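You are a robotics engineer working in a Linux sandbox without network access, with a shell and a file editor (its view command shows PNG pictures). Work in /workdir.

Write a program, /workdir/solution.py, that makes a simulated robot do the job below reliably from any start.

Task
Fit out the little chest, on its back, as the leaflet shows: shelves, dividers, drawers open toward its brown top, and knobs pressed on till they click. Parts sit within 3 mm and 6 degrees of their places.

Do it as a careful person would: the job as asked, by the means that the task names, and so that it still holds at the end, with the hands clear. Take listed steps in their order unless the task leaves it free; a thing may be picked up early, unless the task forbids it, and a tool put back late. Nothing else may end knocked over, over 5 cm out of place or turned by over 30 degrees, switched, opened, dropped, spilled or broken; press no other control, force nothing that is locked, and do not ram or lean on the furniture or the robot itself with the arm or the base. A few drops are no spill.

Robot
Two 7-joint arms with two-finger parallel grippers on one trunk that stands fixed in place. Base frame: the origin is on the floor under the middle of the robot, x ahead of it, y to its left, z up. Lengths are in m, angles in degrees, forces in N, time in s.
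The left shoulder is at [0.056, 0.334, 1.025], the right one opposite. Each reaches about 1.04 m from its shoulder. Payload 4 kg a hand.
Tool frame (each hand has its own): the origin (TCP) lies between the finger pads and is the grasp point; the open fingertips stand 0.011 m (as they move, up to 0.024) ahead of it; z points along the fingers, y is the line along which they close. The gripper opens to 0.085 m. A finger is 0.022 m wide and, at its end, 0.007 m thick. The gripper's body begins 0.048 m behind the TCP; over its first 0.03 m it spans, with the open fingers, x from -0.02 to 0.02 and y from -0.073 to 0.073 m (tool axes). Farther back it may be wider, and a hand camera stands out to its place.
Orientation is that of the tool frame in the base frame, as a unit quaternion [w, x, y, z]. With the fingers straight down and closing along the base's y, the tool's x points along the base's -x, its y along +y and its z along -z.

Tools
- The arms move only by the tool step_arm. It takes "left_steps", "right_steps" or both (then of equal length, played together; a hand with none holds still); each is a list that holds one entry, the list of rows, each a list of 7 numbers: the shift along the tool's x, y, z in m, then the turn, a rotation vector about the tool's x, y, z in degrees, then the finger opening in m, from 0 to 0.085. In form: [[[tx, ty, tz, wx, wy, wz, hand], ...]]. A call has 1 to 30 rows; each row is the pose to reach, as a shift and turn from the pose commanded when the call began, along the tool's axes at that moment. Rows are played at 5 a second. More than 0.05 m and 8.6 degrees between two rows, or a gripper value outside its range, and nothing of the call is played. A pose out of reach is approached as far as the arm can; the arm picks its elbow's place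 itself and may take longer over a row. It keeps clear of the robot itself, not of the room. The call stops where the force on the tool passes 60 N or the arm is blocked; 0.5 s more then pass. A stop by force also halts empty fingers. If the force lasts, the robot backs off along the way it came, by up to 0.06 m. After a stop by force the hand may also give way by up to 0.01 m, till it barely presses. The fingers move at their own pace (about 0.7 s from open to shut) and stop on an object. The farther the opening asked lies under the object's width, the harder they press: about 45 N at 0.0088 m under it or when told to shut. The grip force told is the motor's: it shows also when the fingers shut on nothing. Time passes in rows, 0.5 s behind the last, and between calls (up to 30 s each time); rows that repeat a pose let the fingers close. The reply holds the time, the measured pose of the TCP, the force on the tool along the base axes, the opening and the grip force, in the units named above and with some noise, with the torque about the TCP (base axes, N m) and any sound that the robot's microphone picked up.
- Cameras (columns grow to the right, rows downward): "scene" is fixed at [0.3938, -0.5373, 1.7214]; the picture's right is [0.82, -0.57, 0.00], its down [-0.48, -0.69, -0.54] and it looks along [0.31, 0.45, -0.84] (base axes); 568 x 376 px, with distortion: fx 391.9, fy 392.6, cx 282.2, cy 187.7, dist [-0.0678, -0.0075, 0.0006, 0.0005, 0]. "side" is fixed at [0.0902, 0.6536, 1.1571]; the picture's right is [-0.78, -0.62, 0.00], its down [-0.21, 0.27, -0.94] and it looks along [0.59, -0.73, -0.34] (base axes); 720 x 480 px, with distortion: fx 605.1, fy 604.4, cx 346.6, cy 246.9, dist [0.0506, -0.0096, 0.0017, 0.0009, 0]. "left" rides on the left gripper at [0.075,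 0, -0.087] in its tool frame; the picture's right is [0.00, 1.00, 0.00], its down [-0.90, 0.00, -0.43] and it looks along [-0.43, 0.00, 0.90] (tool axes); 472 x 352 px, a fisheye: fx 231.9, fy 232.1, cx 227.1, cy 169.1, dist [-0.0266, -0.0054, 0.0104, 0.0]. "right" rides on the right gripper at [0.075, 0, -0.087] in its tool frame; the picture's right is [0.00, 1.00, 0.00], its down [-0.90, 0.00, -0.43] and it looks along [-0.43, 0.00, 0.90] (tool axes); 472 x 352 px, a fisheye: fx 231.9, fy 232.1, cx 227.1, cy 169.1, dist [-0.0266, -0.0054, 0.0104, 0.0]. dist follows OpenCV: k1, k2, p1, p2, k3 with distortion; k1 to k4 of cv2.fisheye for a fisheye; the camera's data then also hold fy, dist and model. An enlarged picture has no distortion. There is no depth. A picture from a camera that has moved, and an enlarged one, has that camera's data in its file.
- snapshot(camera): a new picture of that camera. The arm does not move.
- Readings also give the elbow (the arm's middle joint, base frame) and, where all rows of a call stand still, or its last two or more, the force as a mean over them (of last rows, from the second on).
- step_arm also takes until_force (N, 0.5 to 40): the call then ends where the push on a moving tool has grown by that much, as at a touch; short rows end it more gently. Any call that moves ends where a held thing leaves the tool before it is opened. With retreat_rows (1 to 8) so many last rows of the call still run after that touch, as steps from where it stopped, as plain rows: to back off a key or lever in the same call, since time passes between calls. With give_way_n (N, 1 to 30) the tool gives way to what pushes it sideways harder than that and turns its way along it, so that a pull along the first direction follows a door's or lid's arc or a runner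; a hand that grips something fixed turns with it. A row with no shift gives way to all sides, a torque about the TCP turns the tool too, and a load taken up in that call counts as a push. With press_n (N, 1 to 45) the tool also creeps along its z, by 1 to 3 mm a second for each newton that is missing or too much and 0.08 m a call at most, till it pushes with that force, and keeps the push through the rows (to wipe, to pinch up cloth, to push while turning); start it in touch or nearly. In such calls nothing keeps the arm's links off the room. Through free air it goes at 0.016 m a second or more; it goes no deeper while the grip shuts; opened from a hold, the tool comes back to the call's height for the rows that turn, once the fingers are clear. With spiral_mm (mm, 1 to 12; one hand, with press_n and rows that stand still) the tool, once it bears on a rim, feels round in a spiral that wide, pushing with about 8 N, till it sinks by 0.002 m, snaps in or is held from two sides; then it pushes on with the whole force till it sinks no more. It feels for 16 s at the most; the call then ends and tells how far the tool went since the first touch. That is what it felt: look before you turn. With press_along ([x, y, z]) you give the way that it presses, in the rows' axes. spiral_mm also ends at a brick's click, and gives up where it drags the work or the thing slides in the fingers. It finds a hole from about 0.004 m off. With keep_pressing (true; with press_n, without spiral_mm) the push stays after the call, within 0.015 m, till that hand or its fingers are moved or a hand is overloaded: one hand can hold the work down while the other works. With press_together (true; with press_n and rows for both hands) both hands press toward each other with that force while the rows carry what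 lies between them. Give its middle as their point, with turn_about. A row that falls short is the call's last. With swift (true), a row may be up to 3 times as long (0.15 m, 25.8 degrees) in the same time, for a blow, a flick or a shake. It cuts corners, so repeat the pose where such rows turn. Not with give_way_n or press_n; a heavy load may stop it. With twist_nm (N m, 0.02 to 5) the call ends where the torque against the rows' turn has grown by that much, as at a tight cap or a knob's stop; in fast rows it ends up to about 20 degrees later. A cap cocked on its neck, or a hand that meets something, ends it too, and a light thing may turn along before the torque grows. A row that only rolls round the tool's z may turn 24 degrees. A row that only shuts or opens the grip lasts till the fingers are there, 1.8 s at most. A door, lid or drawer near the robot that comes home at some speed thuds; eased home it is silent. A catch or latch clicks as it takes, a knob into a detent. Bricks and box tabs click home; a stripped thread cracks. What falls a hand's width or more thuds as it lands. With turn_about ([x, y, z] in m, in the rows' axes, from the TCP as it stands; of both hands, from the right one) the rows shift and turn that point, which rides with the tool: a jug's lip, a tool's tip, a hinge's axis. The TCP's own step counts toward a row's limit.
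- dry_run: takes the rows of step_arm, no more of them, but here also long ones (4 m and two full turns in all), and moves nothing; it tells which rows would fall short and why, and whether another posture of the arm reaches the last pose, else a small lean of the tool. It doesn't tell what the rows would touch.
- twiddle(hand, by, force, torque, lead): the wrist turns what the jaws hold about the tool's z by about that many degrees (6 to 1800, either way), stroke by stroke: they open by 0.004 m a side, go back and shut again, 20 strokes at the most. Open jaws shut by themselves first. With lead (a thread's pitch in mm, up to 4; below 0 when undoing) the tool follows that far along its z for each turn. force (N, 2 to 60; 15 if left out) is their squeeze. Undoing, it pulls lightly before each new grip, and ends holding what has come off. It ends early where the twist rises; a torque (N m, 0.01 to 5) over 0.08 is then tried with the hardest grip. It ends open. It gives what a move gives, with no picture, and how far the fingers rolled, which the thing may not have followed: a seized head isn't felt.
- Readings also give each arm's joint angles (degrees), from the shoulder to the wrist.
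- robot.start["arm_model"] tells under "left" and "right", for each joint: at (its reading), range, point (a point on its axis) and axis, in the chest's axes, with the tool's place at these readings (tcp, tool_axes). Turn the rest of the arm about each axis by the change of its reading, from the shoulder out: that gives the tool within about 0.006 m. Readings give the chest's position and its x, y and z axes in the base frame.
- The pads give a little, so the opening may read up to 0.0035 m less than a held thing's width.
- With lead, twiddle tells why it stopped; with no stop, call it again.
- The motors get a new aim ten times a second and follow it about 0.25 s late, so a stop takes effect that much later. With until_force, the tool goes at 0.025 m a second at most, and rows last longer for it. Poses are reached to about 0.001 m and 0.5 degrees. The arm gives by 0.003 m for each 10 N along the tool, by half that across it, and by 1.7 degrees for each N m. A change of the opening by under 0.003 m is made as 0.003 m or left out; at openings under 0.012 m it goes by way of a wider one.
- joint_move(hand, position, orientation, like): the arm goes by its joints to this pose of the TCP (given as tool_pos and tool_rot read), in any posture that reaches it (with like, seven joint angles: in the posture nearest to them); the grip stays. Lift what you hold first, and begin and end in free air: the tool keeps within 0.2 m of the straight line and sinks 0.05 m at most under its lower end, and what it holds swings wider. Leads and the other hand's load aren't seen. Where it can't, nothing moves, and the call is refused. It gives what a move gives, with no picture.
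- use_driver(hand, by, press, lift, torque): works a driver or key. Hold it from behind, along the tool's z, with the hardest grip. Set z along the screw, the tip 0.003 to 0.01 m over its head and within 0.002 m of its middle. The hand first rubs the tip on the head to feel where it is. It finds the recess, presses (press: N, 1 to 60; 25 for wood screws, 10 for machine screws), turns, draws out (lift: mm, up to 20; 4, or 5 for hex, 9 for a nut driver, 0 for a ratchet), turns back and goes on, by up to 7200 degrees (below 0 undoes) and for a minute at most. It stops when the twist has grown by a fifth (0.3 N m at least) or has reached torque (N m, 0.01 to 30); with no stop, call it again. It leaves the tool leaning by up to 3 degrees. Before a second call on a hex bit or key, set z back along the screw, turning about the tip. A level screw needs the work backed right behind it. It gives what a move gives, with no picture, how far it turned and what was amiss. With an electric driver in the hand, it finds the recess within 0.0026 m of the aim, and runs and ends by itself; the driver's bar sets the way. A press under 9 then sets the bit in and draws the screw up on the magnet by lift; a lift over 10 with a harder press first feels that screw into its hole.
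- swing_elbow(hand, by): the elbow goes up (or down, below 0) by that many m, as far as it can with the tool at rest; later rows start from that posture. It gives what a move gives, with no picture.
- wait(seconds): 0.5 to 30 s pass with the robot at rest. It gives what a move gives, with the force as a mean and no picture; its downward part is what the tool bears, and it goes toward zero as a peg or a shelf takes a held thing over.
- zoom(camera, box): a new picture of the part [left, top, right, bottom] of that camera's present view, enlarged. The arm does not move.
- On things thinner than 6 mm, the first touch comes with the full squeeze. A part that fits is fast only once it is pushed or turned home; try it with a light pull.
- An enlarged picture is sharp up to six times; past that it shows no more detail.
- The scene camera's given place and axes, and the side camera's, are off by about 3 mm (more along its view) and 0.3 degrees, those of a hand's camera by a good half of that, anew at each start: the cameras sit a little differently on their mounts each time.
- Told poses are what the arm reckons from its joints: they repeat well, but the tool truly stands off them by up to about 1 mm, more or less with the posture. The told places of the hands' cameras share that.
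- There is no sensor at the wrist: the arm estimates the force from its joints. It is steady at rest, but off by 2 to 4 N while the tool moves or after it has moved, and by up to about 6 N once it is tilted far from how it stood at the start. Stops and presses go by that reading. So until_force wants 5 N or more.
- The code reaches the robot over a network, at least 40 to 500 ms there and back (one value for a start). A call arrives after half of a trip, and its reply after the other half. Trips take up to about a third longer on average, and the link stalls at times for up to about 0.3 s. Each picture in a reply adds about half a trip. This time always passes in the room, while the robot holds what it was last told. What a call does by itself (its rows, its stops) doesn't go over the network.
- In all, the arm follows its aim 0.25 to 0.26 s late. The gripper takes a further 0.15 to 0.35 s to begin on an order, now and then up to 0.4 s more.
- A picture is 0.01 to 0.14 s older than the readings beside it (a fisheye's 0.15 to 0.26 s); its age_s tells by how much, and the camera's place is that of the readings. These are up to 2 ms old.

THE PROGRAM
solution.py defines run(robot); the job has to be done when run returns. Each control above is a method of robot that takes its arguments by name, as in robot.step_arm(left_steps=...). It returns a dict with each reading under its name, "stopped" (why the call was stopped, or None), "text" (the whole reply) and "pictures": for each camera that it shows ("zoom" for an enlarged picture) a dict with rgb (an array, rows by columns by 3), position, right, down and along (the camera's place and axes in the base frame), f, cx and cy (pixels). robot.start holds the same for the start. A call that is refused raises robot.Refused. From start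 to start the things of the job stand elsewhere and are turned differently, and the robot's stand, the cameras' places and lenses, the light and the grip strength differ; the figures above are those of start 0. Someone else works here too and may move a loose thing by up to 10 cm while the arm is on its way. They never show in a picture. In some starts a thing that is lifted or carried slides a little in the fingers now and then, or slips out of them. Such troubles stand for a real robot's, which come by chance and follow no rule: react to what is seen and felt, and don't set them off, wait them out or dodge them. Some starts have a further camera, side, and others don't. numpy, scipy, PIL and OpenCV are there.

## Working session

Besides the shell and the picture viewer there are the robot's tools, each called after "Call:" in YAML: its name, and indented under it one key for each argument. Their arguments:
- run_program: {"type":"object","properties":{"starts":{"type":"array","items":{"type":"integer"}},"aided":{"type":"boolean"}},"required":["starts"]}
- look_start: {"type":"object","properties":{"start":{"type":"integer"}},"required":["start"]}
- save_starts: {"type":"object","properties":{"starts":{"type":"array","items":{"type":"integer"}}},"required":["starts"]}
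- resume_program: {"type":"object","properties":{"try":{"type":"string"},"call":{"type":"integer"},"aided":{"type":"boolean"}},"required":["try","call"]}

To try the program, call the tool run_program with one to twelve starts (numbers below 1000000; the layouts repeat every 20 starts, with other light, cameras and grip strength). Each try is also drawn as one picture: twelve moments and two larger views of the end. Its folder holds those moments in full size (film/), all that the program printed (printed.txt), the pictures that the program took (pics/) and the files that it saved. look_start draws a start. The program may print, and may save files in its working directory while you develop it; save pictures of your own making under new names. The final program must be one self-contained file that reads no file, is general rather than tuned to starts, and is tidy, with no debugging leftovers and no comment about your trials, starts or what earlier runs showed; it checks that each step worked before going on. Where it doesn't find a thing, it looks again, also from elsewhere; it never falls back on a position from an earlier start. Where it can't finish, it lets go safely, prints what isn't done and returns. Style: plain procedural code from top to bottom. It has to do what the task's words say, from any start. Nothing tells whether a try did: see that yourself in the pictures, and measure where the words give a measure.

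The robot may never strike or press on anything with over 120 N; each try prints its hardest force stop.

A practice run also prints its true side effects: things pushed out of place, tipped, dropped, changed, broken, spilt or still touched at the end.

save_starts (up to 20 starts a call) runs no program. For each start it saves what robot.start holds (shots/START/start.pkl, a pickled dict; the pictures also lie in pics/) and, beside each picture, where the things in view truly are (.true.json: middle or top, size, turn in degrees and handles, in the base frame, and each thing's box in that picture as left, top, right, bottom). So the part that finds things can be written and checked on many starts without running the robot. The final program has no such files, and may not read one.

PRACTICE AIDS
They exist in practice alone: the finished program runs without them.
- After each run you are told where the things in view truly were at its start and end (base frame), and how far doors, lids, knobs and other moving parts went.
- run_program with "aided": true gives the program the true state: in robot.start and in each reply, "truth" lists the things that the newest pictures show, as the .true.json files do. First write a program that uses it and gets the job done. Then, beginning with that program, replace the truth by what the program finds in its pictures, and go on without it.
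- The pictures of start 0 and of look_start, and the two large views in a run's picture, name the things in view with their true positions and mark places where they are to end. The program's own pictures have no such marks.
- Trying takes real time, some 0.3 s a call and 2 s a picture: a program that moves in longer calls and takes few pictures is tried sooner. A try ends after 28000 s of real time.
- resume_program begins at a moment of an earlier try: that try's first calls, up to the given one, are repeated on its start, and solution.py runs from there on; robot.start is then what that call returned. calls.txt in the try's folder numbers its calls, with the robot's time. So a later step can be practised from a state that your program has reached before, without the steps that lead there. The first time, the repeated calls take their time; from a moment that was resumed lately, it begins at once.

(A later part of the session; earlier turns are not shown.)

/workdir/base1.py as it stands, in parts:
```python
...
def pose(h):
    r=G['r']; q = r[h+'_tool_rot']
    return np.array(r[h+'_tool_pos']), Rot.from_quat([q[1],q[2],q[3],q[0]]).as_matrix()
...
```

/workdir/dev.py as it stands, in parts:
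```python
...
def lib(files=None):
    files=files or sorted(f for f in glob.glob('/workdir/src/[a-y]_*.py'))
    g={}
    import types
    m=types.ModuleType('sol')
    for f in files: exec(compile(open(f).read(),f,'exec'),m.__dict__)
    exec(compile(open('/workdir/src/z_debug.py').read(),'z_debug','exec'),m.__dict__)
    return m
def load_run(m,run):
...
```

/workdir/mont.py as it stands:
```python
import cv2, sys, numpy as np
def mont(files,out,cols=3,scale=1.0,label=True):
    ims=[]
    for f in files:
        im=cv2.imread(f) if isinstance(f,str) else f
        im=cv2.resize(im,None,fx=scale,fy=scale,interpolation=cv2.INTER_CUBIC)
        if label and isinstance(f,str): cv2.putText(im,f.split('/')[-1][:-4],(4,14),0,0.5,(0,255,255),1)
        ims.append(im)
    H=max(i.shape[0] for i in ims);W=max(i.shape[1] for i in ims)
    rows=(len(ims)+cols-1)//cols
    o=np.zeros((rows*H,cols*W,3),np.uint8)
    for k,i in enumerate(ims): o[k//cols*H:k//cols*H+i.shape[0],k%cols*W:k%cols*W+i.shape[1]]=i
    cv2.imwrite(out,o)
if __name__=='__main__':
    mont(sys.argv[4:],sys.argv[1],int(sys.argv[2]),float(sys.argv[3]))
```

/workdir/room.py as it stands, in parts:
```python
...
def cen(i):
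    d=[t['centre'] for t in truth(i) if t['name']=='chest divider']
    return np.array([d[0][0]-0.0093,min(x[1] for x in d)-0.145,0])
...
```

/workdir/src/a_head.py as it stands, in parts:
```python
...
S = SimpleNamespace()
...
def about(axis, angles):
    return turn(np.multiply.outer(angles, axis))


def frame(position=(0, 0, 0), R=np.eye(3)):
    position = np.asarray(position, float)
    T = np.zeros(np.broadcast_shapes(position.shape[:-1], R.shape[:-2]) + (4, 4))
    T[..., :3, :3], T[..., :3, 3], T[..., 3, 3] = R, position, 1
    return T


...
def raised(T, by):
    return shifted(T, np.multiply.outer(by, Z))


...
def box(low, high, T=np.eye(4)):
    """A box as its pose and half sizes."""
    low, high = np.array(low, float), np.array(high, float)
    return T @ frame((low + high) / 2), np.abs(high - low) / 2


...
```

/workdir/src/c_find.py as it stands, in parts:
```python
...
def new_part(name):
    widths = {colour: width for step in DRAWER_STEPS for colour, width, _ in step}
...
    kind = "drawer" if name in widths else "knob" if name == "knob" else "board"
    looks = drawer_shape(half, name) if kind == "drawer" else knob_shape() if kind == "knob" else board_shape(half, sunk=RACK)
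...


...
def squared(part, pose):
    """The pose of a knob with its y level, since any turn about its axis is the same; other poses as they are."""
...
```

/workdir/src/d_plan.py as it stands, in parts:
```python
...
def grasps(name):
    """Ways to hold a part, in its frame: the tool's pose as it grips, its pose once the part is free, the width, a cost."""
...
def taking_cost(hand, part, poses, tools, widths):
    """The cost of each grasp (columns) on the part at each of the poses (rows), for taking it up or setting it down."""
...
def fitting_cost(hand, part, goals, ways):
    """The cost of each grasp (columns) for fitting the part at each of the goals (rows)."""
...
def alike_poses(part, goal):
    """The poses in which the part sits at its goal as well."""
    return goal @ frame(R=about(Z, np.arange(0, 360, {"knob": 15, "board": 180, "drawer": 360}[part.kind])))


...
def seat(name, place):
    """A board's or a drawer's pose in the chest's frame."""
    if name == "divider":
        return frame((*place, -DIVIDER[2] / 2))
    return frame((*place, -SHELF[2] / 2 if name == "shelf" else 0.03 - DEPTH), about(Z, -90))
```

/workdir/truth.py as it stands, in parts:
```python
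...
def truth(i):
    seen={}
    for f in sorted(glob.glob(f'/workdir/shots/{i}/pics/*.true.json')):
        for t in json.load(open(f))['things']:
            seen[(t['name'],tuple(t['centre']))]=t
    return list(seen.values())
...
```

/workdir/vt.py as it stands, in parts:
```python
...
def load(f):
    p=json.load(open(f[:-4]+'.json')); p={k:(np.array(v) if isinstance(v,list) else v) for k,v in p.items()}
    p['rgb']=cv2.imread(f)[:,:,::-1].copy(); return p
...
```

```bash
cd /workdir && cat src/c_find.py src/d_plan.py src/z_debug.py; cat plantest.py dev.py
```

```text
# ---------------------------------------------------------------- finding the chest and the parts

# The ways in which parts may rest.
STANCES = {"drawer": [np.eye(3), about(X, 90), about(X, -90), about(Y, 90), about(Y, -90)],
           "knob": [np.eye(3), about(X, 90), about(X, 180)],
           "board": [np.eye(3), about(X, 4.5), about(X, -4.5)]}


def spot_chest(view):
    """The chest's pose in a picture, or None."""
    points = grid(np.arange(0.35, 0.95, 0.006), np.arange(-0.5, 0.5, 0.006), [NOMINAL_RIM])
    pattern = grid((-0.045, 0, 0.045), (-0.045, 0, 0.045), [0])
    points = points[sum(coloured(points + shift, [view], "white") for shift in pattern) > 5]
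    poses = frame(points[:, None], about(Z, np.arange(0, 360, 5))).reshape(-1, 4, 4)
    best, spread = (2.2, None), (0.005, 0.005, 0.005, 0.3, 0.3, 2.5)
    for pose in sift(S.chest_looks, poses, [view], 5, 0.004):
        pose, backing = fit(S.chest_looks, home_in(S.chest_looks, pose, [view], spread), [view], spread)
        merit = backing + likeness(S.chest_looks, pose[None], [view], 0.001)[0]
        if backing > 0.45 and merit > best[0]:
            best = merit, pose
    return best[1]


def calibrate(views):
    """Fit the chest, how the cameras sit on their mounts and how the arms differ, to pictures of the chest."""
    sightings = []
    for view in views:
        spread = (0.003, 0.003, 0.003, 0.4, 0.4, 0.5)
        pose, backing = fit(S.chest_looks, home_in(S.chest_looks, S.chest, [view], spread), [view], spread)
        if backing > 0.45:
            sightings.append((view, inverse(camera(view)) @ pose))
    if len(sightings) < len(views):
        return False

    def unpack(steps):
        return S.chest @ nudge(steps[:6]), dict(zip(HANDS, nudge(steps[6:18].reshape(2, 6)))), dict(zip(HANDS, (steps[18:], -steps[18:])))

    def misfit(steps):
        chest, mounts, arms = unpack(steps)
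        seen = [difference(chest, shifted(view.told, arms[view.hand]) @ mounts[view.hand] @ pose) for view, pose in sightings]
        return np.r_[np.ravel(np.divide(seen, [0.0003] * 3 + [0.1] * 3)), difference(level(chest), chest) / 0.03,
                     steps[6:18] / np.tile([0.0015] * 3 + [0.2] * 3, 2), steps[18:] / 0.0006]

    S.chest, S.mount_error, S.arm_error = unpack(least_squares(misfit, np.zeros(21), x_scale="jac").x)
    S.bench = frame(S.chest[:3, 3], about(Z, 90 * np.round(np.degrees(np.arctan2(S.chest[1, 0], S.chest[0, 0])) / 90)))
    return True


def new_part(name):
    widths = {colour: width for step in DRAWER_STEPS for colour, width, _ in step}
    half = np.array({"shelf": SHELF, "divider": DIVIDER, "knob": KNOB}.get(name) or (widths[name], 0.0415, 0.060)) / 2
    kind = "drawer" if name in widths else "knob" if name == "knob" else "board"
    looks = drawer_shape(half, name) if kind == "drawer" else knob_shape() if kind == "knob" else board_shape(half, sunk=RACK)
    return SimpleNamespace(name=name, kind=kind, half=half, looks=looks, pose=None, placed=False, handled=False)


def ground(points):
    """The height of the mat or the table under the points."""
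    local = carry(inverse(S.bench), points)[:, :2]
    return S.bench[2, 3] + np.where(((local > MAT[0]) & (local < MAT[1])).all(1), MAT_Z, TABLE_Z)


def vacant(part, poses):
    """Whether the part could lie at the poses without reaching into other things."""
    core = grid(np.linspace(-0.8, 0.8, 9), (-0.5, 0.5), (-0.5, 0.6)) * part.half
    return gap(carry(poses, core), chest_boxes(S.chest) + room_boxes() + loose_boxes(part), 0.002) > 0.0005


def guesses(part, views, R, near=None):
    """Poses at which the part could rest on the bench, turned by R and any yaw, as far as its colour tells."""
    spacing = 0.004 if part.kind == "drawer" else 0.003
    spots = carry(S.bench, grid(*[np.arange(a, b, spacing) for a, b in zip(*BENCH)], [0]))
    if near:
        spots = spots[np.linalg.norm(spots[:, :2] - near[0][:2], axis=1) < near[1]]
    height = np.abs(R[2]) @ part.half
    spots[:, 2] = ground(spots) + 2 * height
    colour = {"knob": "white", "drawer": part.name}.get(part.kind) or ("lit" if R[2, 2] > 0.9 else "wood")
    spots = spots[coloured(spots, views, colour) >= (1 if part.kind == "drawer" else min(2, len(views)))]
    spots = spots[gap(spots[:, None] - height * Z, obstacles(part), 0.002) > 0]
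    if part.kind == "knob":
        return frame(spots[:, None] - height * Z, about(Z, np.arange(0, 360, 30 if abs(R[2, 2]) < 0.5 else 360)) @ R).reshape(-1, 4, 4)
    step = np.degrees(0.004 / np.linalg.norm(part.half[:2]))
    turns = about(Z, np.arange(0, 360 if part.kind == "drawer" else 180, step)) @ R
    ends = [spots[:, None] + turns @ X * (1, 1, 0) * share * part.half[0] for share in (-0.7, -0.35, 0.35, 0.7)]
    likely = sum(coloured(end, views, colour) > 0 for end in ends) >= 3
    mark = (part.half[2] - PLATE / 2 if part.kind == "drawer" else part.half[2] * R[2, 2]) * Z
    return frame(spots[:, None] - height * Z - turns @ mark * (1, 1, 0), turns)[likely]


def leeway(part, pose):
    """How far a part that rests somewhere may differ from a guess, along its own axes."""
    turning = np.degrees(0.003 / np.linalg.norm(part.half[:2]))
    leaning = {"drawer": (7, 7, 7), "knob": (4, 4, 4), "board": (2, 1, 1)}[part.kind]
    up = np.abs(pose[2, :3])
    return np.r_[np.full(3, 0.003 if part.kind == "drawer" else 0.002), up * turning + (1 - up) * leaning]


def settle(part, pose, views):
    """Improve a guess at a part's pose, and tell its edges' support and its likeness."""
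    spread = leeway(part, pose)
    pose = home_in(part.looks, pose, views, spread)
    pose, backing = fit(part.looks, pose, views, 1.5 * spread, chest_boxes(S.chest) + loose_boxes(part))
    return pose, backing, likeness(part.looks, pose[None], views, 0.001)[0]


def search(part, views, stances, near=None):
    """The likeliest resting pose of a part in the pictures, or None."""
    blur = 0.003 if part.kind == "drawer" else 0.002
    poses = [pose for R in stances
             for pose in sift(part.looks, guesses(part, views, R, near), views, 3, blur, lambda T: vacant(part, T))]
    if not poses:
        return None
    rough = likeness(part.looks, np.array(poses), views, blur)
    best = 0, None
    for k in np.argsort(-rough)[:6]:
        pose, backing, alike = settle(part, poses[k], views)
        log_candidate(part, pose, backing, alike)  #DBG
        if vacant(part, pose) and backing > 0.5 and alike > 0.3 and backing + 0.4 * alike > best[0]:
            best = backing + 0.4 * alike, pose
    return best[1]


def hollowness(part, view):
    """Above 0 where a picture shows the drawer open toward its +y, below 0 for its -y, 0 where it doesn't tell."""
    w, d, h = part.half
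    eye = camera(view)[:3, 3]
    facing = dot(unit(eye - part.pose[:3, 3]), part.pose[:3, 1])
    side, heights, widths = np.sign(facing), np.linspace(0.012 - h, h - PLATE - 0.006, 12), np.linspace(0.012 - w, w - 0.012, 16)
    rim, inside = (carry(part.pose, np.r_[grid((inset - w, w - inset), [side * d], heights), grid(widths, [side * d], [inset - h])])
                   for inset in (WALL / 2, WALL + 0.003))
    seen = ~hidden(eye, rim, hand_boxes(view) + obstacles(part), 0.001)
    light = []
    for points in (rim, inside):
        row, column, within = pixel_index(view, carry(inverse(camera(view)), points))
        light.append(np.log(shades(view)[row, column].mean(1) + 10))
        seen &= within
    if abs(facing) < 0.3 or seen.sum() < 20:
        return 0.0
    return side * (np.abs(light[0] - light[1])[seen].mean() - 0.19)


def squared(part, pose):
    """The pose of a knob with its y level, since any turn about its axis is the same; other poses as they are."""
    if part.kind != "knob":
        return pose
    z = pose[:3, 2]
    y = unit(np.cross(Z, z) if abs(z[2]) < 0.9 else np.cross(z, X))
    return frame(pose[:3, 3], np.c_[np.cross(y, z), y, z])


def corners(part, pose, margin=0.0):
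    return carry(pose, grid(*[(-1, 1)] * 3) * (part.half + margin))


def side_hands(point):
    return HANDS if point[1] > S.bench[1, 3] else HANDS[::-1]


def find_chest():
    """Find the chest, calibrate both hands' cameras on it, and return the pictures taken on the way."""
    for hand, spot in (("left", (0.63, 0.0)), ("right", (0.63, -0.1)), ("left", (0.7, 0.2)), ("right", (0.7, -0.3))):
        first = look([hand], np.r_[spot, NOMINAL_RIM - 0.03], 0.24, 0.4, Z - 0.3 * X)
        S.chest = first and spot_chest(first)
        if S.chest is not None:
            break
    else:
        return None
    S.bench = frame(S.chest[:3, 3])
    for slant in (0.0, 0.25):
        close, wide = [], [first]
        for hand, side in (("left", 1), ("right", -1)):
            for turn_, roll in enumerate((130, -20)):
                close.append(look([hand], S.chest[:3, 3] - 0.01 * Z, 0.13, 0.27, Z - slant * X, side * roll))
                wide.append(look_over(hand, turn_))
        if all(close) and calibrate(close):
            S.aim = {hand: tool(hand) for hand in HANDS}
            return [view for view in wide if view]
    return None


def look_over(hand, round_):
    """A picture of one side of the bench, from another direction in each round."""
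    spot, radius, distance = ((0.02, 0.27), 0.21, 0.34) if hand == "left" else ((0.05, -0.33), 0.26, 0.39)
    slant = [(-0.1, -0.35), (-0.25, 0.3), (0.15, 0.0), (-0.4, -0.1), (0.1, 0.35)][round_ % 5]
    return look([hand], carry(S.bench, np.array([(*spot, -0.05)]))[0], radius, distance,
                (slant[0], slant[1] * (1 if hand == "left" else -1), 1))


def take_stock(views, names):
    """Search the pictures for the parts with these names whose places aren't known."""
    for name in names:
        for part in S.parts:
            if part.name == name and part.pose is None:
                pose = search(part, views, STANCES[part.kind])
                if pose is None:
                    break
                part.pose = squared(part, pose)
                if part.kind == "board" and not part.handled:
                    foot = level(part.pose) @ frame(-part.half[2] * Z)
                    S.racks.append(box((-part.half[0] - 0.016, -0.026, 0), (part.half[0] + 0.016, 0.026, RACK), foot))


def inspect(part):
    """Take a close look at a loose part, to know its pose well and a drawer's open side; False if it isn't there."""
    spot, size = part.pose[:3, 3].copy(), np.linalg.norm(part.half)
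    for reach, side in ((0.025, (1, -1)), (0.13, (1, -1)), (0.025, (1,)), (0.025, (-1,))):
        known = part.pose is not None
        if not known and reach < 0.1:
            return False
        if known and reach > 0.1:
            continue
        if known and part.kind != "knob" and abs(part.pose[2, 1]) < 0.7:
            across, along = part.pose[:3, 1], part.pose[:3, 0] * (0.3 if part.kind == "board" else 0)
            toward = [Z + 0.7 * s * across + t * along for s in side for t in (-1, 1)]
        else:
            toward = about(Z, np.arange(0, 360, 30)) @ (Z + (0.65 if known else 0.3) * X)
        view = look(side_hands(spot)[:1], spot, size + reach, 0.16 + size + reach, toward) or look(HANDS, spot, size + reach, 0.2 + size, toward)
        pose = view and search(part, [view], STANCES[part.kind], (spot, reach + PLATE + part.half[2]))
        part.pose = None if pose is None else squared(part, pose)
        log_part("inspect", part)  #DBG
        if pose is None:
            continue
        spot = pose[:3, 3]
        hollow = hollowness(part, view) if part.kind == "drawer" else 1
        if hollow < 0:
            part.pose = part.pose @ frame(R=about(Z, 180))
        if abs(hollow) > 0.08 and reach < 0.1:
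            return True
    return False


# ---------------------------------------------------------------- choosing how to hold a part

def tool_frame(tip, closing, back, width):
    """The tool's pose with its fingertips' middle at a point, closing along one direction and reaching in from another."""
    return frame(tip + back * fingertip(width), np.c_[np.cross(closing, -back), closing, -back])


@lru_cache(None)
def grasps(name):
    """Ways to hold a part, in its frame: the tool's pose as it grips, its pose once the part is free, the width, a cost."""
    part = next(part for part in S.parts if part.name == name)
    half, ways = part.half, []
    if part.kind == "knob":
        axes = about(Z, np.arange(0, 360, 15)) @ Y
    else:
        axes = [side * axis for axis in (X, Y) for side in (-1, 1) if axis @ half < 0.04]
    for closing in axes:
        width = 2 * (HEAD_RADIUS if part.kind == "knob" else np.abs(closing) @ half)
        for quarter, tilt in grid(range(0, 360, 90), (-35, -25, -16, -8, 0, 8, 16, 25, 35, 45)):
            out, next_out, back = about(closing, np.array([0, 90, tilt]) + quarter) @ Z
            deep, long = (half[0], half[0]) if part.kind == "knob" else (np.abs(out) @ half, np.abs(next_out) @ half)
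            inset = deep if part.kind == "knob" else min(0.007, deep)
            room = 2 * min(deep, long if tilt == 45 else deep) - inset - 0.001
            if part.kind != "knob" and tilt == 45:
                room = 2 * min(deep, long) - min(0.007, deep, long) - 0.001
            bite = min(0.004 if part.kind == "knob" else 0.008, (room - 0.011 * np.sin(np.radians(abs(tilt)))) / np.cos(np.radians(tilt)))
            if part.kind == "knob":
                shifts = [0]
            elif tilt == 45:
                shifts = [long - min(0.007, long)]
            else:
                shifts = [0, -0.4 * long, 0.4 * long] if long > 0.05 or part.name == "divider" else [0]
            for shift in shifts:
                anchor = out * (deep - inset) + next_out * shift
                pose = tool_frame(anchor - back * bite, closing, back, width)
                cost = (abs(tilt) / 30) ** 2 + 0.8 * (shift != 0) + 2 * (width > 0.07) + 3 * (quarter != 0)
                for roll in (0, -5, 5, -9, 9, -13, 13) if part.kind == "board" and quarter == 0 and width < 0.01 else (0,):
                    ways.append((turned(pose, roll * X, anchor), pose, width, cost + (roll / 7) ** 2, width > 0.01 and part.kind == "board"))
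    if part.kind == "drawer":
        for yaw, tilt in grid(range(0, 360, 20), (-45, -35, -25, 25, 35, 45)):
            closing = about(Z, yaw) @ Y
            back = about(closing, tilt) @ Z
            up = unit(Z - back * back[2])
            pose = tool_frame((half[2] + 0.0008) * Z + 0.0015 * unit(back * (1, 1, 0)) + 0.011 * up, closing, back, 2 * PEG_RADIUS)
            ways.append((pose, pose, 2 * PEG_RADIUS, 6.0, True))
    gripping, holding_, width, cost, makeshift = map(np.array, zip(*ways))
    return SimpleNamespace(gripping=gripping, holding=holding_, width=width, cost=cost, makeshift=makeshift)


def clearance(poses, openings, boxes, most=0.008):
    """How far the hand stays from the boxes at each pose."""
    room = np.zeros(len(poses))
    for opening in np.unique(openings):
        for chunk in np.array_split(np.flatnonzero(openings == opening), 1 + len(poses) // 500):
            room[chunk] = gap(carry(poses[chunk], hand_points(opening)), boxes, most)
    return room


def open_for(width):
    return np.minimum(width + 0.014, FULL_OPEN)


def taking_cost(hand, part, poses, tools, widths):
    """The cost of each grasp (columns) on the part at each of the poses (rows), for taking it up or setting it down."""
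    tools, widths = poses[:, None] @ tools, np.broadcast_to(widths, (len(poses), len(widths)))
    cost = strain(hand, raised(tools, 0.012)) + np.where(np.abs(tools[..., 2, 1]) < 0.42, (tools[..., 2, 1] / 0.25) ** 2, np.inf)
    able = np.isfinite(cost)
    floor = clearance(tools[able], widths[able], ground_boxes())
    cost[able] += np.where(floor > 0.0002, 0, np.inf)
    able = np.isfinite(cost)
    room = np.minimum(*(clearance(raised(tools[able], up), open_for(widths[able]), obstacles(part)) for up in (0, 0.025)))
    cost[able] += np.where(room > 0.001, ((0.008 - room) / 0.004) ** 2, np.inf)
    return cost


def spare_height(part, tools, widths):
    """How far above its place the fingers have to let the part go, to keep clear of its neighbours."""
    spare = np.full(len(tools), np.inf)
    for height in np.arange(0, {"divider": 0.0021, "knob": 0.0001}.get(part.name, 0.031), 0.002):
        left = np.flatnonzero(np.isinf(spare))
        spare[left[clearance(raised(tools[left], height), widths[left] + 0.006, obstacles(part)) > 0.0015]] = height
    return spare


def fitting_cost(hand, part, goals, ways):
    """The cost of each grasp (columns) for fitting the part at each of the goals (rows)."""
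    tools = goals[:, None] @ ways.holding
    cost = np.maximum(strain(hand, tools), strain(hand, raised(tools, entry_height(part) + HOVER)))
    eye = (tools @ S.mount[hand])[..., :3, 3] - raised(goals, part.half[2])[:, None, :3, 3]
    cost += (np.maximum(np.degrees(np.arccos(unit(eye)[..., 2])) - 45, 0) / 8) ** 2 + np.where(ways.makeshift, np.inf, 0)
    cost += np.where(tools[..., 2, 2] < -0.8, 0, np.inf)
    able = np.isfinite(cost)
    cost[able] += spare_height(part, tools[able], np.broadcast_to(ways.width, cost.shape)[able]) / 0.015
    return cost


HOVER = 0.02


def entry_height(part):
    """How far above its place a part first meets the chest or the peg."""
    return {"knob": PEG_HEIGHT, "divider": DIVIDER[2]}.get(part.name, DEPTH)


def alike_poses(part, goal):
    """The poses in which the part sits at its goal as well."""
    return goal @ frame(R=about(Z, np.arange(0, 360, {"knob": 15, "board": 180, "drawer": 360}[part.kind])))


def resting_places(part):
    """Poses in which the part could be set down on free spots of the mat."""
    spots = carry(S.bench, grid(np.arange(-0.11, 0.13, 0.02), np.arange(-0.38, 0.39, 0.02), [MAT_Z + 0.008]))
    room = gap(spots[:, None], obstacles(part), 0.1) - 0.1 * np.abs(spots[:, 0] - 0.55)
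    places = []
    for side in (-1, 1):
        mine = side * (spots[:, 1] - S.bench[1, 3]) > 0
        for spot in distinct(frame(spots[mine]), room[mine], 3, 0.07):
            for R in STANCES[part.kind][:1 if part.kind == "board" else None]:
                middle = spot[:3, 3] + (np.abs(R[2]) @ part.half - 0.008) * Z
                places += list(frame(middle, about(Z, np.arange(0, 360, 30)) @ R))
    places = np.array(places)
    points = carry(places, skin([(np.eye(4), part.half)], 0.012))
    on_mat = np.ptp(ground(points.reshape(-1, 3)).reshape(len(places), -1), axis=1) == 0
    return places[on_mat & (gap(points, obstacles(part)) > 0.012)]


def plan(part, goal):
    """The hand, the grasp and the target for a part's next move: its goal, or else a spot on the mat from which it goes better."""
    ways, goals = grasps(part.name), alike_poses(part, goal)
    take = {hand: taking_cost(hand, part, part.pose[None], ways.gripping, ways.width)[0] + ways.cost for hand in HANDS}
    targets, ending = goals, {hand: fitting_cost(hand, part, goals, ways) for hand in HANDS}
    if min((take[hand] + ending[hand]).min() for hand in HANDS) > 12:
        places = resting_places(part)
        there = {hand: taking_cost(hand, part, places, ways.holding, ways.width) for hand in HANDS}
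        onward = dict(ending)
        for _ in range(3):
            rest = np.min([(there[hand] + ways.cost + onward[hand].min(0)).min(1) for hand in HANDS], 0)
            onward = {hand: np.r_[ending[hand], there[hand] + rest[:, None] + 5] for hand in HANDS}
        targets, ending = np.r_[goals, places], onward
    totals = np.array([take[hand] + ending[hand] for hand in HANDS])
    if not np.isfinite(totals.min()):
        return None
    h, target, way = np.unravel_index(totals.argmin(), totals.shape)
    return SimpleNamespace(hand=HANDS[h], gripping=ways.gripping[way], holding=ways.holding[way], width=ways.width[way],
                           target=targets[target], final=target < len(goals), cost=totals.min())


def seat(name, place):
    """A board's or a drawer's pose in the chest's frame."""
    if name == "divider":
        return frame((*place, -DIVIDER[2] / 2))
    return frame((*place, -SHELF[2] / 2 if name == "shelf" else 0.03 - DEPTH), about(Z, -90))


# ---- development aids
import pickle, time
np.set_printoptions(suppress=True, linewidth=220)
VIEWS = []
CPU = [time.process_time()]
def log(*a):
    print("[%6.1f c%5.1f]" % (S.reading.get("time", 0) if hasattr(S, "reading") else 0, time.process_time() - CPU[0]), *a, flush=True)
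def pstr(T):
    return "None" if T is None else "%s %s" % (np.round(T[:3, 3] * 1000, 1), np.round(Rotation.from_matrix(T[:3, :3]).as_euler("xyz", degrees=True), 1))
def log_move(hand, aim, n, touching, options):
    r = S.reading; T = tool(hand)
    extra = [l for l in r["text"].split("\n") if not l.startswith(("left_", "right_", "time", "chest", "left joints", "right joints", "stops so"))]
    q = r[hand + "_joint angles"]
    log("   .", hand[0], "n%d" % n, np.round(T[:3, 3], 3), "err", np.round((T[:3, 3] - aim[:3, 3]) * 1000, 1), "%.1f" % apart(T, aim)[1], "F", r[hand + "_force"],
        "w%.1f" % (1000 * r[hand + "_grip_width"]), "q", [int(q[i]) for i in (2, 3, 4, 5, 6)], "ey%.2f" % r[hand + "_elbow"][1], "T" if touching else "", options or "", extra or "")
def log_view(view):
    view.n = len(VIEWS)
    VIEWS.append(dict({k: v for k, v in vars(view).items() if k not in ("maps", "rgb")}))
    log("   . view", view.n, view.hand, "f%.0f" % view.f)
    with open("views.pkl", "wb") as f:
        pickle.dump(dict(views=VIEWS, mount=S.mount, shoulder=S.shoulder, mount_error=S.mount_error, arm_error=S.arm_error, chest=S.chest), f)
LAST = {}
def log_solve(step, res, weight, pixel):
    LAST.update(step=step, res=res, weight=weight, pixel=pixel)
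CAND = []
def log_candidate(part, pose, backing, alike):
    CAND.append((part.name, pose, backing, alike))
def log_part(what, part):
    log(what, part.name, pstr(part.pose), [(round(float(b), 2), round(float(l), 2)) for _, _, b, l in CAND[-6:]]); CAND.clear()
from dev import *
m=lib(); S=m.S; X,Y,Z=np.eye(3)
V,d=load_run(m,'006_start16')
for s in map(int,sys.argv[1:]):
    st=pickle.load(open(f'shots/{s}/start.pkl','rb')); T=truth(s)
    S.shoulder={h:np.array(st['chest position'])+st['arm_model'][h]['point'][1] for h in m.HANDS}
    S.chest=S.bench=m.frame(cen(s)+[0,0,.8305]); S.parts=[]; S.racks=[]
    for t in T:
        name=t['name'].split()[0] if 'little' in t['name'] else t['name'].split()[1]
        p=m.new_part(name); R=m.about(Z,t['yaw']+(90 if name=='divider' else 0))
        if t['tilt']>60: R=R@m.about(X,90)
        p.pose=m.squared(p,m.frame(np.array(t['centre'])-R[:,2]*.004*(p.kind=='drawer'),R)); S.parts.append(p)
        if p.kind=='board': S.racks.append(m.box((-p.half[0]-.016,-.026,0),(p.half[0]+.016,.026,m.RACK),p.pose@m.frame(-p.half[2]*Z)))
    jobs=[('shelf',S.chest@m.seat('shelf',p)) for p in m.SHELF_PLACES]+[('divider',S.chest@m.seat('divider',p)) for p in m.DIVIDER_PLACES]
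    D=[(c,S.chest@m.seat(c,p)) for step in m.DRAWER_STEPS for c,_,p in step]; jobs+=D+[('knob',m.raised(g,.039)) for _,g in D]
    out=[]; t0=time.time(); used=set()
    for name,goal in jobs:
        c=[p for p in S.parts if p.name==name and not p.placed]
        if not c: continue
        part=min(c,key=lambda p:abs(p.pose[1,3]-goal[1,3])) if name!='knob' else max(c,key=lambda p:p.pose[1,3]*np.sign(goal[1,3]-S.chest[1,3]+1e-3))
        txt=name[:3]+':'
        for k in range(4):
            pl=m.plan(part,goal)
            if pl is None: txt+='NONE!!'; break
            g=part.pose@pl.gripping; e=pl.target@pl.holding
            txt+='%s%.0f/t%.0f,%.0f/w%.0f'%(pl.hand[0],pl.cost,np.degrees(np.arccos(min(1,-g[2,2]))),np.degrees(np.arccos(min(1,-e[2,2]))),pl.width*1000)
            if pl.final: txt+='/s%.0f'%(1000*m.spare_height(part,e[None],np.array([pl.width]))[0]); break
            part.pose=m.squared(part,pl.target); txt+='>>'
        part.pose=goal; part.placed=True; out.append(txt)
    print(s,np.round(cen(s)[:2],2),'%.0fs'%(time.time()-t0),' '.join(out),flush=True)
import sys, glob, pickle, json, time
import numpy as np, cv2
from types import SimpleNamespace
from truth import truth
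from room import cen
from mont import mont
def lib(files=None):
    files=files or sorted(f for f in glob.glob('/workdir/src/[a-y]_*.py'))
    g={}
    import types
    m=types.ModuleType('sol')
    for f in files: exec(compile(open(f).read(),f,'exec'),m.__dict__)
    exec(compile(open('/workdir/src/z_debug.py').read(),'z_debug','exec'),m.__dict__)
    return m
def load_run(m,run):
    d=pickle.load(open(f'/workdir/runs/{run}/views.pkl','rb'))
    files=sorted(glob.glob(f'/workdir/runs/{run}/pics/*zoom.png'),key=lambda f:int(f.split('/')[-1].split('_')[0]))
    V=[]
    for v,f in zip(d['views'],files):
        v=SimpleNamespace(**v); v.rgb=cv2.imread(f)[:,:,::-1].copy(); v.maps={}; v.file=f; V.append(v)
    S=m.S; S.mount=d['mount']; S.shoulder=d['shoulder']
    S.mount_error={h:np.eye(4) for h in m.HANDS}; S.arm_error={h:np.zeros(3) for h in m.HANDS}
    S.load={h:None for h in m.HANDS}; S.parts=[]; S.racks=[]; S.chest=S.bench=None
    return V,d
def draw(m,v,items,scale=2,blockers=[]):
    im=cv2.resize(v.rgb[:,:,::-1],None,fx=scale,fy=scale,interpolation=cv2.INTER_CUBIC)
    for looks,pose in items:
        f=m.edges_seen(looks,pose,v,0.0006,blockers)
        for p,o,w,px in zip(f.pixels,f.offset,f.weight,f.pixel):
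            good=w*np.exp(-(o/np.hypot(.0005,px))**2)>0.4
            c=((p+.5)*scale-.5)*16
            cv2.circle(im,(int(c[0]),int(c[1])),14,(255,255,0) if good else (0,0,255),-1,cv2.LINE_AA,4)
    return im
def calib(m,V,s,idx=(2,4,6,8)):
    S=m.S; S.chest_looks=m.chest_shape(); S.chest=m.frame(cen(s)+[0,0,.8305])
    sup=m.calibrate([V[i] for i in idx]); S.bench=m.level(S.chest); return sup
```

```bash
cd /workdir && cat truth.py room.py | head -80; ls runs runs/006_start16 shots/0 shots/0/pics; python3 - <<'E'
from truth import truth
from room import cen
import numpy as np
for s in range(20):
    T=truth(s); c=cen(s)
    print(s,np.round(c,3),[ (np.round(np.array(t['centre'])-c,3).tolist(),t['tilt'],t['yaw']) for t in T if 'knob' in t['name']])
E
```

```text
import json,glob,sys,pickle
def truth(i):
    seen={}
    for f in sorted(glob.glob(f'/workdir/shots/{i}/pics/*.true.json')):
        for t in json.load(open(f))['things']:
            seen[(t['name'],tuple(t['centre']))]=t
    return list(seen.values())
if __name__=='__main__':
    for i in range(20):
        d=pickle.load(open(f'shots/{i}/start.pkl','rb'))
        T=truth(i)
        print('==',i,list(d['pictures']),d['left_tool_pos'],d['right_tool_pos'],d['chest position'])
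        s=''
        for t in sorted(T,key=lambda t:t['name']):
            n=t['name'].replace(' little drawer','').replace('chest ','').replace('drawer ','')
            s+=f"{n[:4]}({t['centre'][0]:.3f},{t['centre'][1]:.3f},{t['centre'][2]:.3f},{t['yaw']:.0f}) " if n!='knob' else f"k({t['centre'][0]:.2f},{t['centre'][1]:.2f},{t['centre'][2]:.3f}) "
        print(s)
from vt import *
from truth import truth
from mont import mont
def cen(i):
    d=[t['centre'] for t in truth(i) if t['name']=='chest divider']
    return np.array([d[0][0]-0.0093,min(x[1] for x in d)-0.145,0])
def box(lo,hi):
    c=np.array([[x,y,z] for x in(lo[0],hi[0]) for y in(lo[1],hi[1]) for z in(lo[2],hi[2])])
    return [c[[0,1,3,2]],c[[4,5,7,6]],c[[0,1,5,4]],c[[2,3,7,6]]]
if __name__=='__main__':
    polys=[np.array([[-.155,-.42,.769],[.195,-.42,.769],[.195,.42,.769],[-.155,.42,.769]]),
       np.array([[.215,-.11,.76],[.215,.31,.76],[.34,.31,1.03],[.34,-.11,1.03]]),
       np.array([[-.18,-.56,.76],[.5,-.56,.76],[.5,.7,.76],[-.18,.7,.76]])]+box([.33,-.5,.76],[.6,-.1,1.0])
    ims=[]
    for i,c in((11,'scene'),(4,'scene'),(1,'scene'),(7,'scene')):
        p=load(f'shots/{i}/pics/000_{c}.png');S=1.7
        im=cv2.resize(p['rgb'][:,:,::-1],None,fx=S,fy=S,interpolation=cv2.INTER_CUBIC)
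        for Q in polys:
            Q=np.concatenate([np.linspace(a,b,10) for a,b in zip(Q,np.roll(Q,-1,0))])
            u=(proj(p,Q+cen(i))+.5)*S-.5
            cv2.polylines(im,[np.round(u*16).astype(np.int32)],True,(0,0,255),1,cv2.LINE_AA,4)
        ims.append(im)
    mont(ims,'v/a.png',2)
runs:
002_start0
003_start6
004_start6
005_start6
006_start11
006_start12
006_start16
006_start17

runs/006_start16:
calls.txt
film
film.png
pics
printed.txt
solution.py
views.pkl

shots/0:
pics
start.pkl

shots/0/pics:
000_left.json
000_left.png
000_left.true.json
000_right.json
000_right.png
000_right.true.json
000_scene.json
000_scene.png
000_scene.true.json
000_side.json
000_side.png
000_side.true.json
0 [0.681 0.    0.   ] [([-0.103, -0.333, 0.778], 0, -101.0), ([-0.118, -0.267, 0.778], 0, -178.0), ([0.052, 0.299, 0.778], 0, 171.0), ([-0.006, 0.367, 0.778], 0, 45.0), ([-0.052, 0.342, 0.778], 0, 25.0)]
1 [ 0.681 -0.05   0.   ] [([0.087, -0.374, 0.778], 0, 163.0), ([-0.086, -0.316, 0.778], 0, -155.0), ([0.05, 0.393, 0.778], 0, -173.0), ([-0.131, 0.246, 0.778], 0, -23.0), ([-0.006, 0.278, 0.778], 0, -94.0)]
2 [0.631 0.05  0.   ] [([0.1, -0.358, 0.778], 0, -12.0), ([-0.033, -0.265, 0.778], 0, -56.0), ([-0.145, 0.232, 0.778], 0, -146.0), ([-0.13, 0.18, 0.778], 0, -19.0), ([-0.151, 0.274, 0.778], 0, -44.0)]
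3 [ 0.581 -0.05   0.   ] [([-0.028, -0.279, 0.778], 0, -15.0), ([-0.115, -0.281, 0.778], 0, -113.0), ([-0.118, 0.155, 0.778], 0, 3.0), ([0.048, 0.298, 0.778], 0, 64.0), ([0.041, 0.341, 0.778], 0, -13.0)]
4 [0.681 0.    0.   ] [([0.069, -0.377, 0.778], 0, -30.0), ([-0.062, -0.391, 0.778], 0, 151.0), ([0.001, 0.373, 0.778], 0, -165.0), ([-0.051, 0.296, 0.778], 0, -167.0), ([-0.152, 0.272, 0.778], 0, 12.0)]
5 [0.631 0.05  0.   ] [([-0.114, -0.308, 0.778], 0, 48.0), ([0.035, -0.376, 0.778], 0, 177.0), ([0.095, 0.127, 0.778], 0, 69.0), ([0.017, 0.271, 0.778], 0, -140.0), ([-0.041, 0.142, 0.778], 0, 60.0)]
6 [0.581 0.    0.   ] [([-0.138, -0.293, 0.778], 0, -106.0), ([0.084, -0.293, 0.778], 0, -63.0), ([-0.092, 0.249, 0.778], 0, 112.0), ([0.003, 0.399, 0.778], 0, -48.0), ([-0.02, 0.293, 0.778], 0, -96.0)]
7 [0.681 0.1   0.   ] [([-0.079, -0.305, 0.778], 0, 147.0), ([-0.065, -0.411, 0.778], 0, 124.0), ([0.128, 0.126, 0.778], 0, -32.0), ([-0.121, 0.36, 0.778], 0, 28.0), ([-0.105, 0.235, 0.778], 0, 8.0)]
8 [0.631 0.1   0.   ] [([-0.056, -0.377, 0.778], 0, -150.0), ([-0.02, -0.291, 0.778], 0, -3.0), ([-0.03, 0.274, 0.778], 0, 17.0), ([-0.126, 0.2, 0.778], 0, 55.0), ([-0.039, 0.166, 0.778], 0, -65.0)]
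9 [ 0.681 -0.05   0.   ] [([0.048, -0.306, 0.778], 0, 37.0), ([-0.012, -0.332, 0.778], 0, -64.0), ([0.048, 0.357, 0.778], 0, 81.0), ([-0.031, 0.387, 0.778], 0, -123.0), ([0.03, 0.297, 0.778], 0, 77.0)]
10 [0.631 0.05  0.   ] [([-0.121, -0.268, 0.778], 0, -22.0), ([-0.094, -0.413, 0.778], 0, -1.0), ([-0.135, 0.262, 0.778], 0, 106.0), ([0.027, 0.387, 0.778], 0, -171.0), ([-0.156, 0.151, 0.778], 0, 140.0)]
11 [0.681 0.05  0.   ] [([0.11, -0.369, 0.778], 0, -89.0), ([0.158, -0.353, 0.778], 0, 53.0), ([-0.06, 0.248, 0.778], 0, -59.0), ([-0.147, 0.371, 0.778], 0, -15.0), ([0.039, 0.293, 0.778], 0, 36.0)]
12 [0.631 0.    0.   ] [([0.068, -0.43, 0.769], 90, 8.0), ([0.136, -0.339, 0.778], 0, -176.0), ([-0.145, 0.218, 0.778], 0, -160.0), ([-0.141, 0.363, 0.778], 0, -40.0), ([-0.04, 0.335, 0.778], 0, 87.0)]
13 [ 0.581 -0.1    0.   ] [([-0.103, -0.335, 0.778], 0, -134.0), ([-0.041, -0.392, 0.778], 0, 28.0), ([-0.096, 0.132, 0.778], 0, -81.0), ([-0.038, 0.372, 0.778], 0, -32.0), ([-0.084, 0.381, 0.778], 0, -91.0)]
14 [0.631 0.1   0.   ] [([-0.075, -0.478, 0.769], 0, -111.0), ([0.106, -0.298, 0.778], 0, -81.0), ([-0.139, 0.187, 0.778], 0, -40.0), ([0.002, 0.262, 0.778], 0, 102.0), ([-0.121, 0.389, 0.778], 0, -60.0)]
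15 [ 0.631 -0.05   0.   ] [([-0.119, -0.359, 0.778], 0, -109.0), ([-0.068, -0.434, 0.769], 0, -53.0), ([-0.117, 0.261, 0.778], 0, 166.0), ([0.053, 0.319, 0.778], 0, -40.0), ([0.061, 0.135, 0.778], 0, 118.0)]
16 [ 0.581 -0.1    0.   ] [([0.08, -0.41, 0.778], 0, 67.0), ([0.071, -0.283, 0.778], 0, 11.0), ([-0.158, 0.278, 0.778], 0, -77.0), ([0.036, 0.311, 0.778], 0, -133.0), ([-0.143, 0.225, 0.778], 0, 118.0)]
17 [ 0.631 -0.1    0.   ] [([0.03, -0.323, 0.778], 0, 180.0), ([0.109, -0.332, 0.778], 0, 38.0), ([-0.106, 0.358, 0.778], 0, 169.0), ([-0.042, 0.348, 0.778], 0, -61.0), ([-0.116, 0.139, 0.778], 0, 12.0)]
18 [0.681 0.    0.   ] [([0.117, -0.368, 0.778], 0, 167.0), ([0.01, -0.327, 0.778], 0, -107.0), ([-0.059, 0.362, 0.778], 0, 153.0), ([-0.116, 0.344, 0.778], 0, 66.0), ([-0.158, 0.226, 0.778], 0, 54.0)]
19 [ 0.681 -0.1    0.   ] [([0.038, -0.408, 0.778], 0, 0.0), ([-0.012, -0.28, 0.778], 0, -162.0), ([-0.14, 0.248, 0.778], 0, -168.0), ([-0.144, 0.302, 0.778], 0, 101.0), ([-0.073, 0.369, 0.778], 0, -41.0)]
```

View /workdir/start0/pics/000_scene.png

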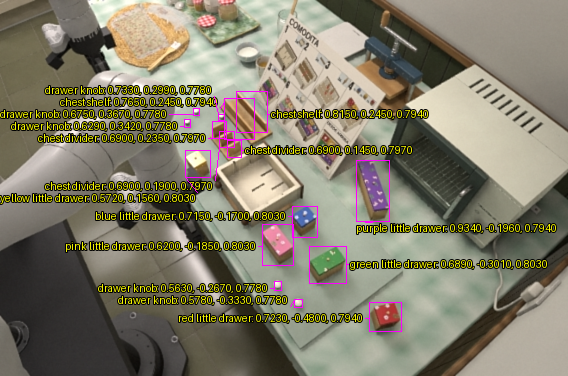

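```bash
cd /workdir && cat > v/knobdiag.py <<'E'
import sys; sys.path.insert(0,'/workdir')
from dev import *
m=lib(); S=m.S; X,Y,Z=np.eye(3)
V,d=load_run(m,'006_start16')
for s in map(int,sys.argv[1:]):
    st=pickle.load(open(f'shots/{s}/start.pkl','rb')); T=truth(s)
    S.shoulder={h:np.array(st['chest position'])+st['arm_model'][h]['point'][1] for h in m.HANDS}
    S.chest=S.bench=m.frame(cen(s)+[0,0,.8305]); S.parts=[]; S.racks=[]
    for t in T:
        name=t['name'].split()[0] if 'little' in t['name'] else t['name'].split()[1]
        p=m.new_part(name); R=m.about(Z,t['yaw']+(90 if name=='divider' else 0))
        if t['tilt']>60: R=R@m.about(X,90)
        p.pose=m.squared(p,m.frame(np.array(t['centre'])-R[:,2]*.004*(p.kind=='drawer'),R)); S.parts.append(p)
        if p.kind=='board': S.racks.append(m.box((-p.half[0]-.016,-.026,0),(p.half[0]+.016,.026,m.RACK),p.pose@m.frame(-p.half[2]*Z)))
    jobs=[('shelf',S.chest@m.seat('shelf',p)) for p in m.SHELF_PLACES]+[('divider',S.chest@m.seat('divider',p)) for p in m.DIVIDER_PLACES]
    D=[(c,S.chest@m.seat(c,p)) for step in m.DRAWER_STEPS for c,_,p in step]; jobs+=D
    for name,goal in jobs:
        part=[p for p in S.parts if p.name==name and not p.placed][0]; part.pose=goal; part.placed=True
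    w=m.grasps('knob')
    for p in S.parts:
        if p.kind!='knob': continue
        o=[]
        for h in m.HANDS:
            c=m.taking_cost(h,p,p.pose[None],w.gripping,w.width)[0]+w.cost
            o.append((h[0],round(float(c.min()),1),int(np.isfinite(c).sum())))
            f=[m.fitting_cost(h,p,m.alike_poses(p,m.raised(g,.039)),w).min(0) for _,g in D]
            o.append([round(float((c+x).min()),0) for x in f])
        print(s,np.round(p.pose[:3,3]-S.chest[:3,3],3),o)
E
python3 v/knobdiag.py 0 12 15 3 5 7 14
```

```text
0 [-0.103 -0.333 -0.052] [('l', 1.6, 20), [inf, inf, inf, inf, inf, inf], ('r', 0.0, 184), [1.0, 1.0, 1.0, 1.0, 0.0, 0.0]]
0 [-0.118 -0.267 -0.052] [('l', 0.7, 41), [1.0, 1.0, 1.0, 1.0, 1.0, 1.0], ('r', 0.0, 188), [1.0, 1.0, 1.0, 1.0, 0.0, 0.0]]
0 [ 0.052  0.299 -0.052] [('l', inf, 0), [inf, inf, inf, inf, inf, inf], ('r', inf, 0), [inf, inf, inf, inf, inf, inf]]
0 [-0.006  0.367 -0.052] [('l', 0.0, 171), [1.0, 1.0, 1.0, 0.0, 0.0, 0.0], ('r', 4.6, 5), [inf, inf, inf, inf, inf, inf]]
0 [-0.052  0.342 -0.052] [('l', 0.0, 185), [1.0, 1.0, 1.0, 0.0, 0.0, 0.0], ('r', 2.6, 12), [inf, inf, inf, inf, inf, inf]]
12 [ 0.068 -0.43  -0.062] [('l', inf, 0), [inf, inf, inf, inf, inf, inf], ('r', inf, 0), [inf, inf, inf, inf, inf, inf]]
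12 [ 0.136 -0.339 -0.052] [('l', inf, 0), [inf, inf, inf, inf, inf, inf], ('r', 0.1, 118), [1.0, 0.0, 0.0, 0.0, 0.0, 0.0]]
12 [-0.145  0.218 -0.052] [('l', 0.1, 180), [0.0, 0.0, 1.0, 0.0, 0.0, 0.0], ('r', 0.1, 117), [1.0, 0.0, 0.0, 0.0, 0.0, 0.0]]
12 [-0.141  0.363 -0.052] [('l', 0.1, 176), [0.0, 0.0, 1.0, 0.0, 0.0, 0.0], ('r', 1.2, 27), [inf, inf, inf, inf, inf, inf]]
12 [-0.04   0.335 -0.052] [('l', 0.0, 189), [0.0, 0.0, 1.0, 0.0, 0.0, 0.0], ('r', 2.4, 18), [inf, inf, inf, inf, inf, inf]]
15 [-0.119 -0.359 -0.052] [('l', 2.5, 12), [inf, inf, inf, inf, inf, inf], ('r', 0.0, 172), [0.0, 0.0, 0.0, 0.0, 0.0, 0.0]]
15 [-0.068 -0.434 -0.062] [('l', inf, 0), [inf, inf, inf, inf, inf, inf], ('r', 0.1, 25), [0.0, 0.0, 0.0, 0.0, 0.0, 0.0]]
15 [-0.117  0.261 -0.052] [('l', 0.0, 182), [0.0, 1.0, 1.0, 0.0, 0.0, 0.0], ('r', 0.1, 116), [0.0, 0.0, 0.0, 0.0, 0.0, 0.0]]
15 [ 0.053  0.319 -0.052] [('l', inf, 0), [inf, inf, inf, inf, inf, inf], ('r', inf, 0), [inf, inf, inf, inf, inf, inf]]
15 [ 0.061  0.135 -0.052] [('l', inf, 0), [inf, inf, inf, inf, inf, inf], ('r', inf, 0), [inf, inf, inf, inf, inf, inf]]
3 [-0.028 -0.279 -0.052] [('l', 1.3, 28), [inf, inf, inf, inf, inf, inf], ('r', 0.0, 189), [0.0, 0.0, 0.0, 0.0, 0.0, 0.0]]
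3 [-0.115 -0.281 -0.052] [('l', 0.6, 45), [1.0, 1.0, 1.0, 1.0, 1.0, 1.0], ('r', 0.1, 168), [0.0, 0.0, 0.0, 0.0, 0.0, 0.0]]
3 [-0.118  0.155 -0.052] [('l', 0.0, 142), [0.0, 0.0, 1.0, 0.0, 0.0, 0.0], ('r', 0.0, 142), [0.0, 0.0, 0.0, 0.0, 0.0, 0.0]]
3 [ 0.048  0.298 -0.052] [('l', inf, 0), [inf, inf, inf, inf, inf, inf], ('r', 3.4, 10), [inf, inf, inf, inf, inf, inf]]
3 [ 0.041  0.341 -0.052] [('l', 0.7, 39), [1.0, 1.0, 1.0, 1.0, 1.0, 1.0], ('r', 3.3, 9), [inf, inf, inf, inf, inf, inf]]
5 [-0.114 -0.308 -0.052] [('l', 0.5, 68), [1.0, 1.0, 1.0, 1.0, 1.0, 1.0], ('r', 0.0, 181), [1.0, 1.0, 0.0, 0.0, 0.0, 0.0]]
5 [ 0.035 -0.376 -0.052] [('l', 2.7, 8), [inf, inf, inf, inf, inf, inf], ('r', 0.0, 163), [1.0, 1.0, 0.0, 0.0, 0.0, 0.0]]
5 [ 0.095  0.127 -0.052] [('l', 0.2, 22), [0.0, 0.0, 0.0, 0.0, 0.0, 0.0], ('r', inf, 0), [inf, inf, inf, inf, inf, inf]]
5 [ 0.017  0.271 -0.052] [('l', 3.2, 18), [inf, inf, inf, inf, inf, inf], ('r', inf, 0), [inf, inf, inf, inf, inf, inf]]
5 [-0.041  0.142 -0.052] [('l', inf, 0), [inf, inf, inf, inf, inf, inf], ('r', 4.1, 4), [inf, inf, inf, inf, inf, inf]]
7 [-0.079 -0.305 -0.052] [('l', 0.5, 50), [1.0, 1.0, 1.0, 1.0, 1.0, 1.0], ('r', 0.0, 191), [inf, inf, 1.0, 1.0, 1.0, 0.0]]
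7 [-0.065 -0.411 -0.052] [('l', 1.7, 20), [inf, inf, inf, inf, inf, inf], ('r', 0.0, 168), [inf, inf, 1.0, 1.0, 1.0, 0.0]]
7 [ 0.128  0.126 -0.052] [('l', 4.3, 2), [inf, inf, inf, inf, inf, inf], ('r', inf, 0), [inf, inf, inf, inf, inf, inf]]
7 [-0.121  0.36  -0.052] [('l', 0.0, 190), [0.0, 0.0, 1.0, 0.0, 0.0, 0.0], ('r', 4.7, 5), [inf, inf, inf, inf, inf, inf]]
7 [-0.105  0.235 -0.052] [('l', 0.0, 187), [0.0, 0.0, 1.0, 0.0, 0.0, 0.0], ('r', 1.6, 19), [inf, inf, inf, inf, inf, inf]]
14 [-0.075 -0.478 -0.062] [('l', 2.4, 14), [inf, inf, inf, inf, inf, inf], ('r', 0.0, 135), [1.0, 1.0, 0.0, 1.0, 0.0, 0.0]]
14 [ 0.106 -0.298 -0.052] [('l', 2.4, 16), [inf, inf, inf, inf, inf, inf], ('r', 0.1, 132), [1.0, 1.0, 0.0, 1.0, 0.0, 0.0]]
14 [-0.139  0.187 -0.052] [('l', 0.1, 164), [0.0, 0.0, 0.0, 0.0, 0.0, 0.0], ('r', 0.5, 53), [1.0, 1.0, 1.0, 1.0, 1.0, 1.0]]
14 [ 0.002  0.262 -0.052] [('l', 7.2, 2), [inf, inf, inf, inf, inf, inf], ('r', inf, 0), [inf, inf, inf, inf, inf, inf]]
14 [-0.121  0.389 -0.052] [('l', 0.0, 183), [0.0, 0.0, 0.0, 0.0, 0.0, 0.0], ('r', 4.7, 5), [inf, inf, inf, inf, inf, inf]]
```

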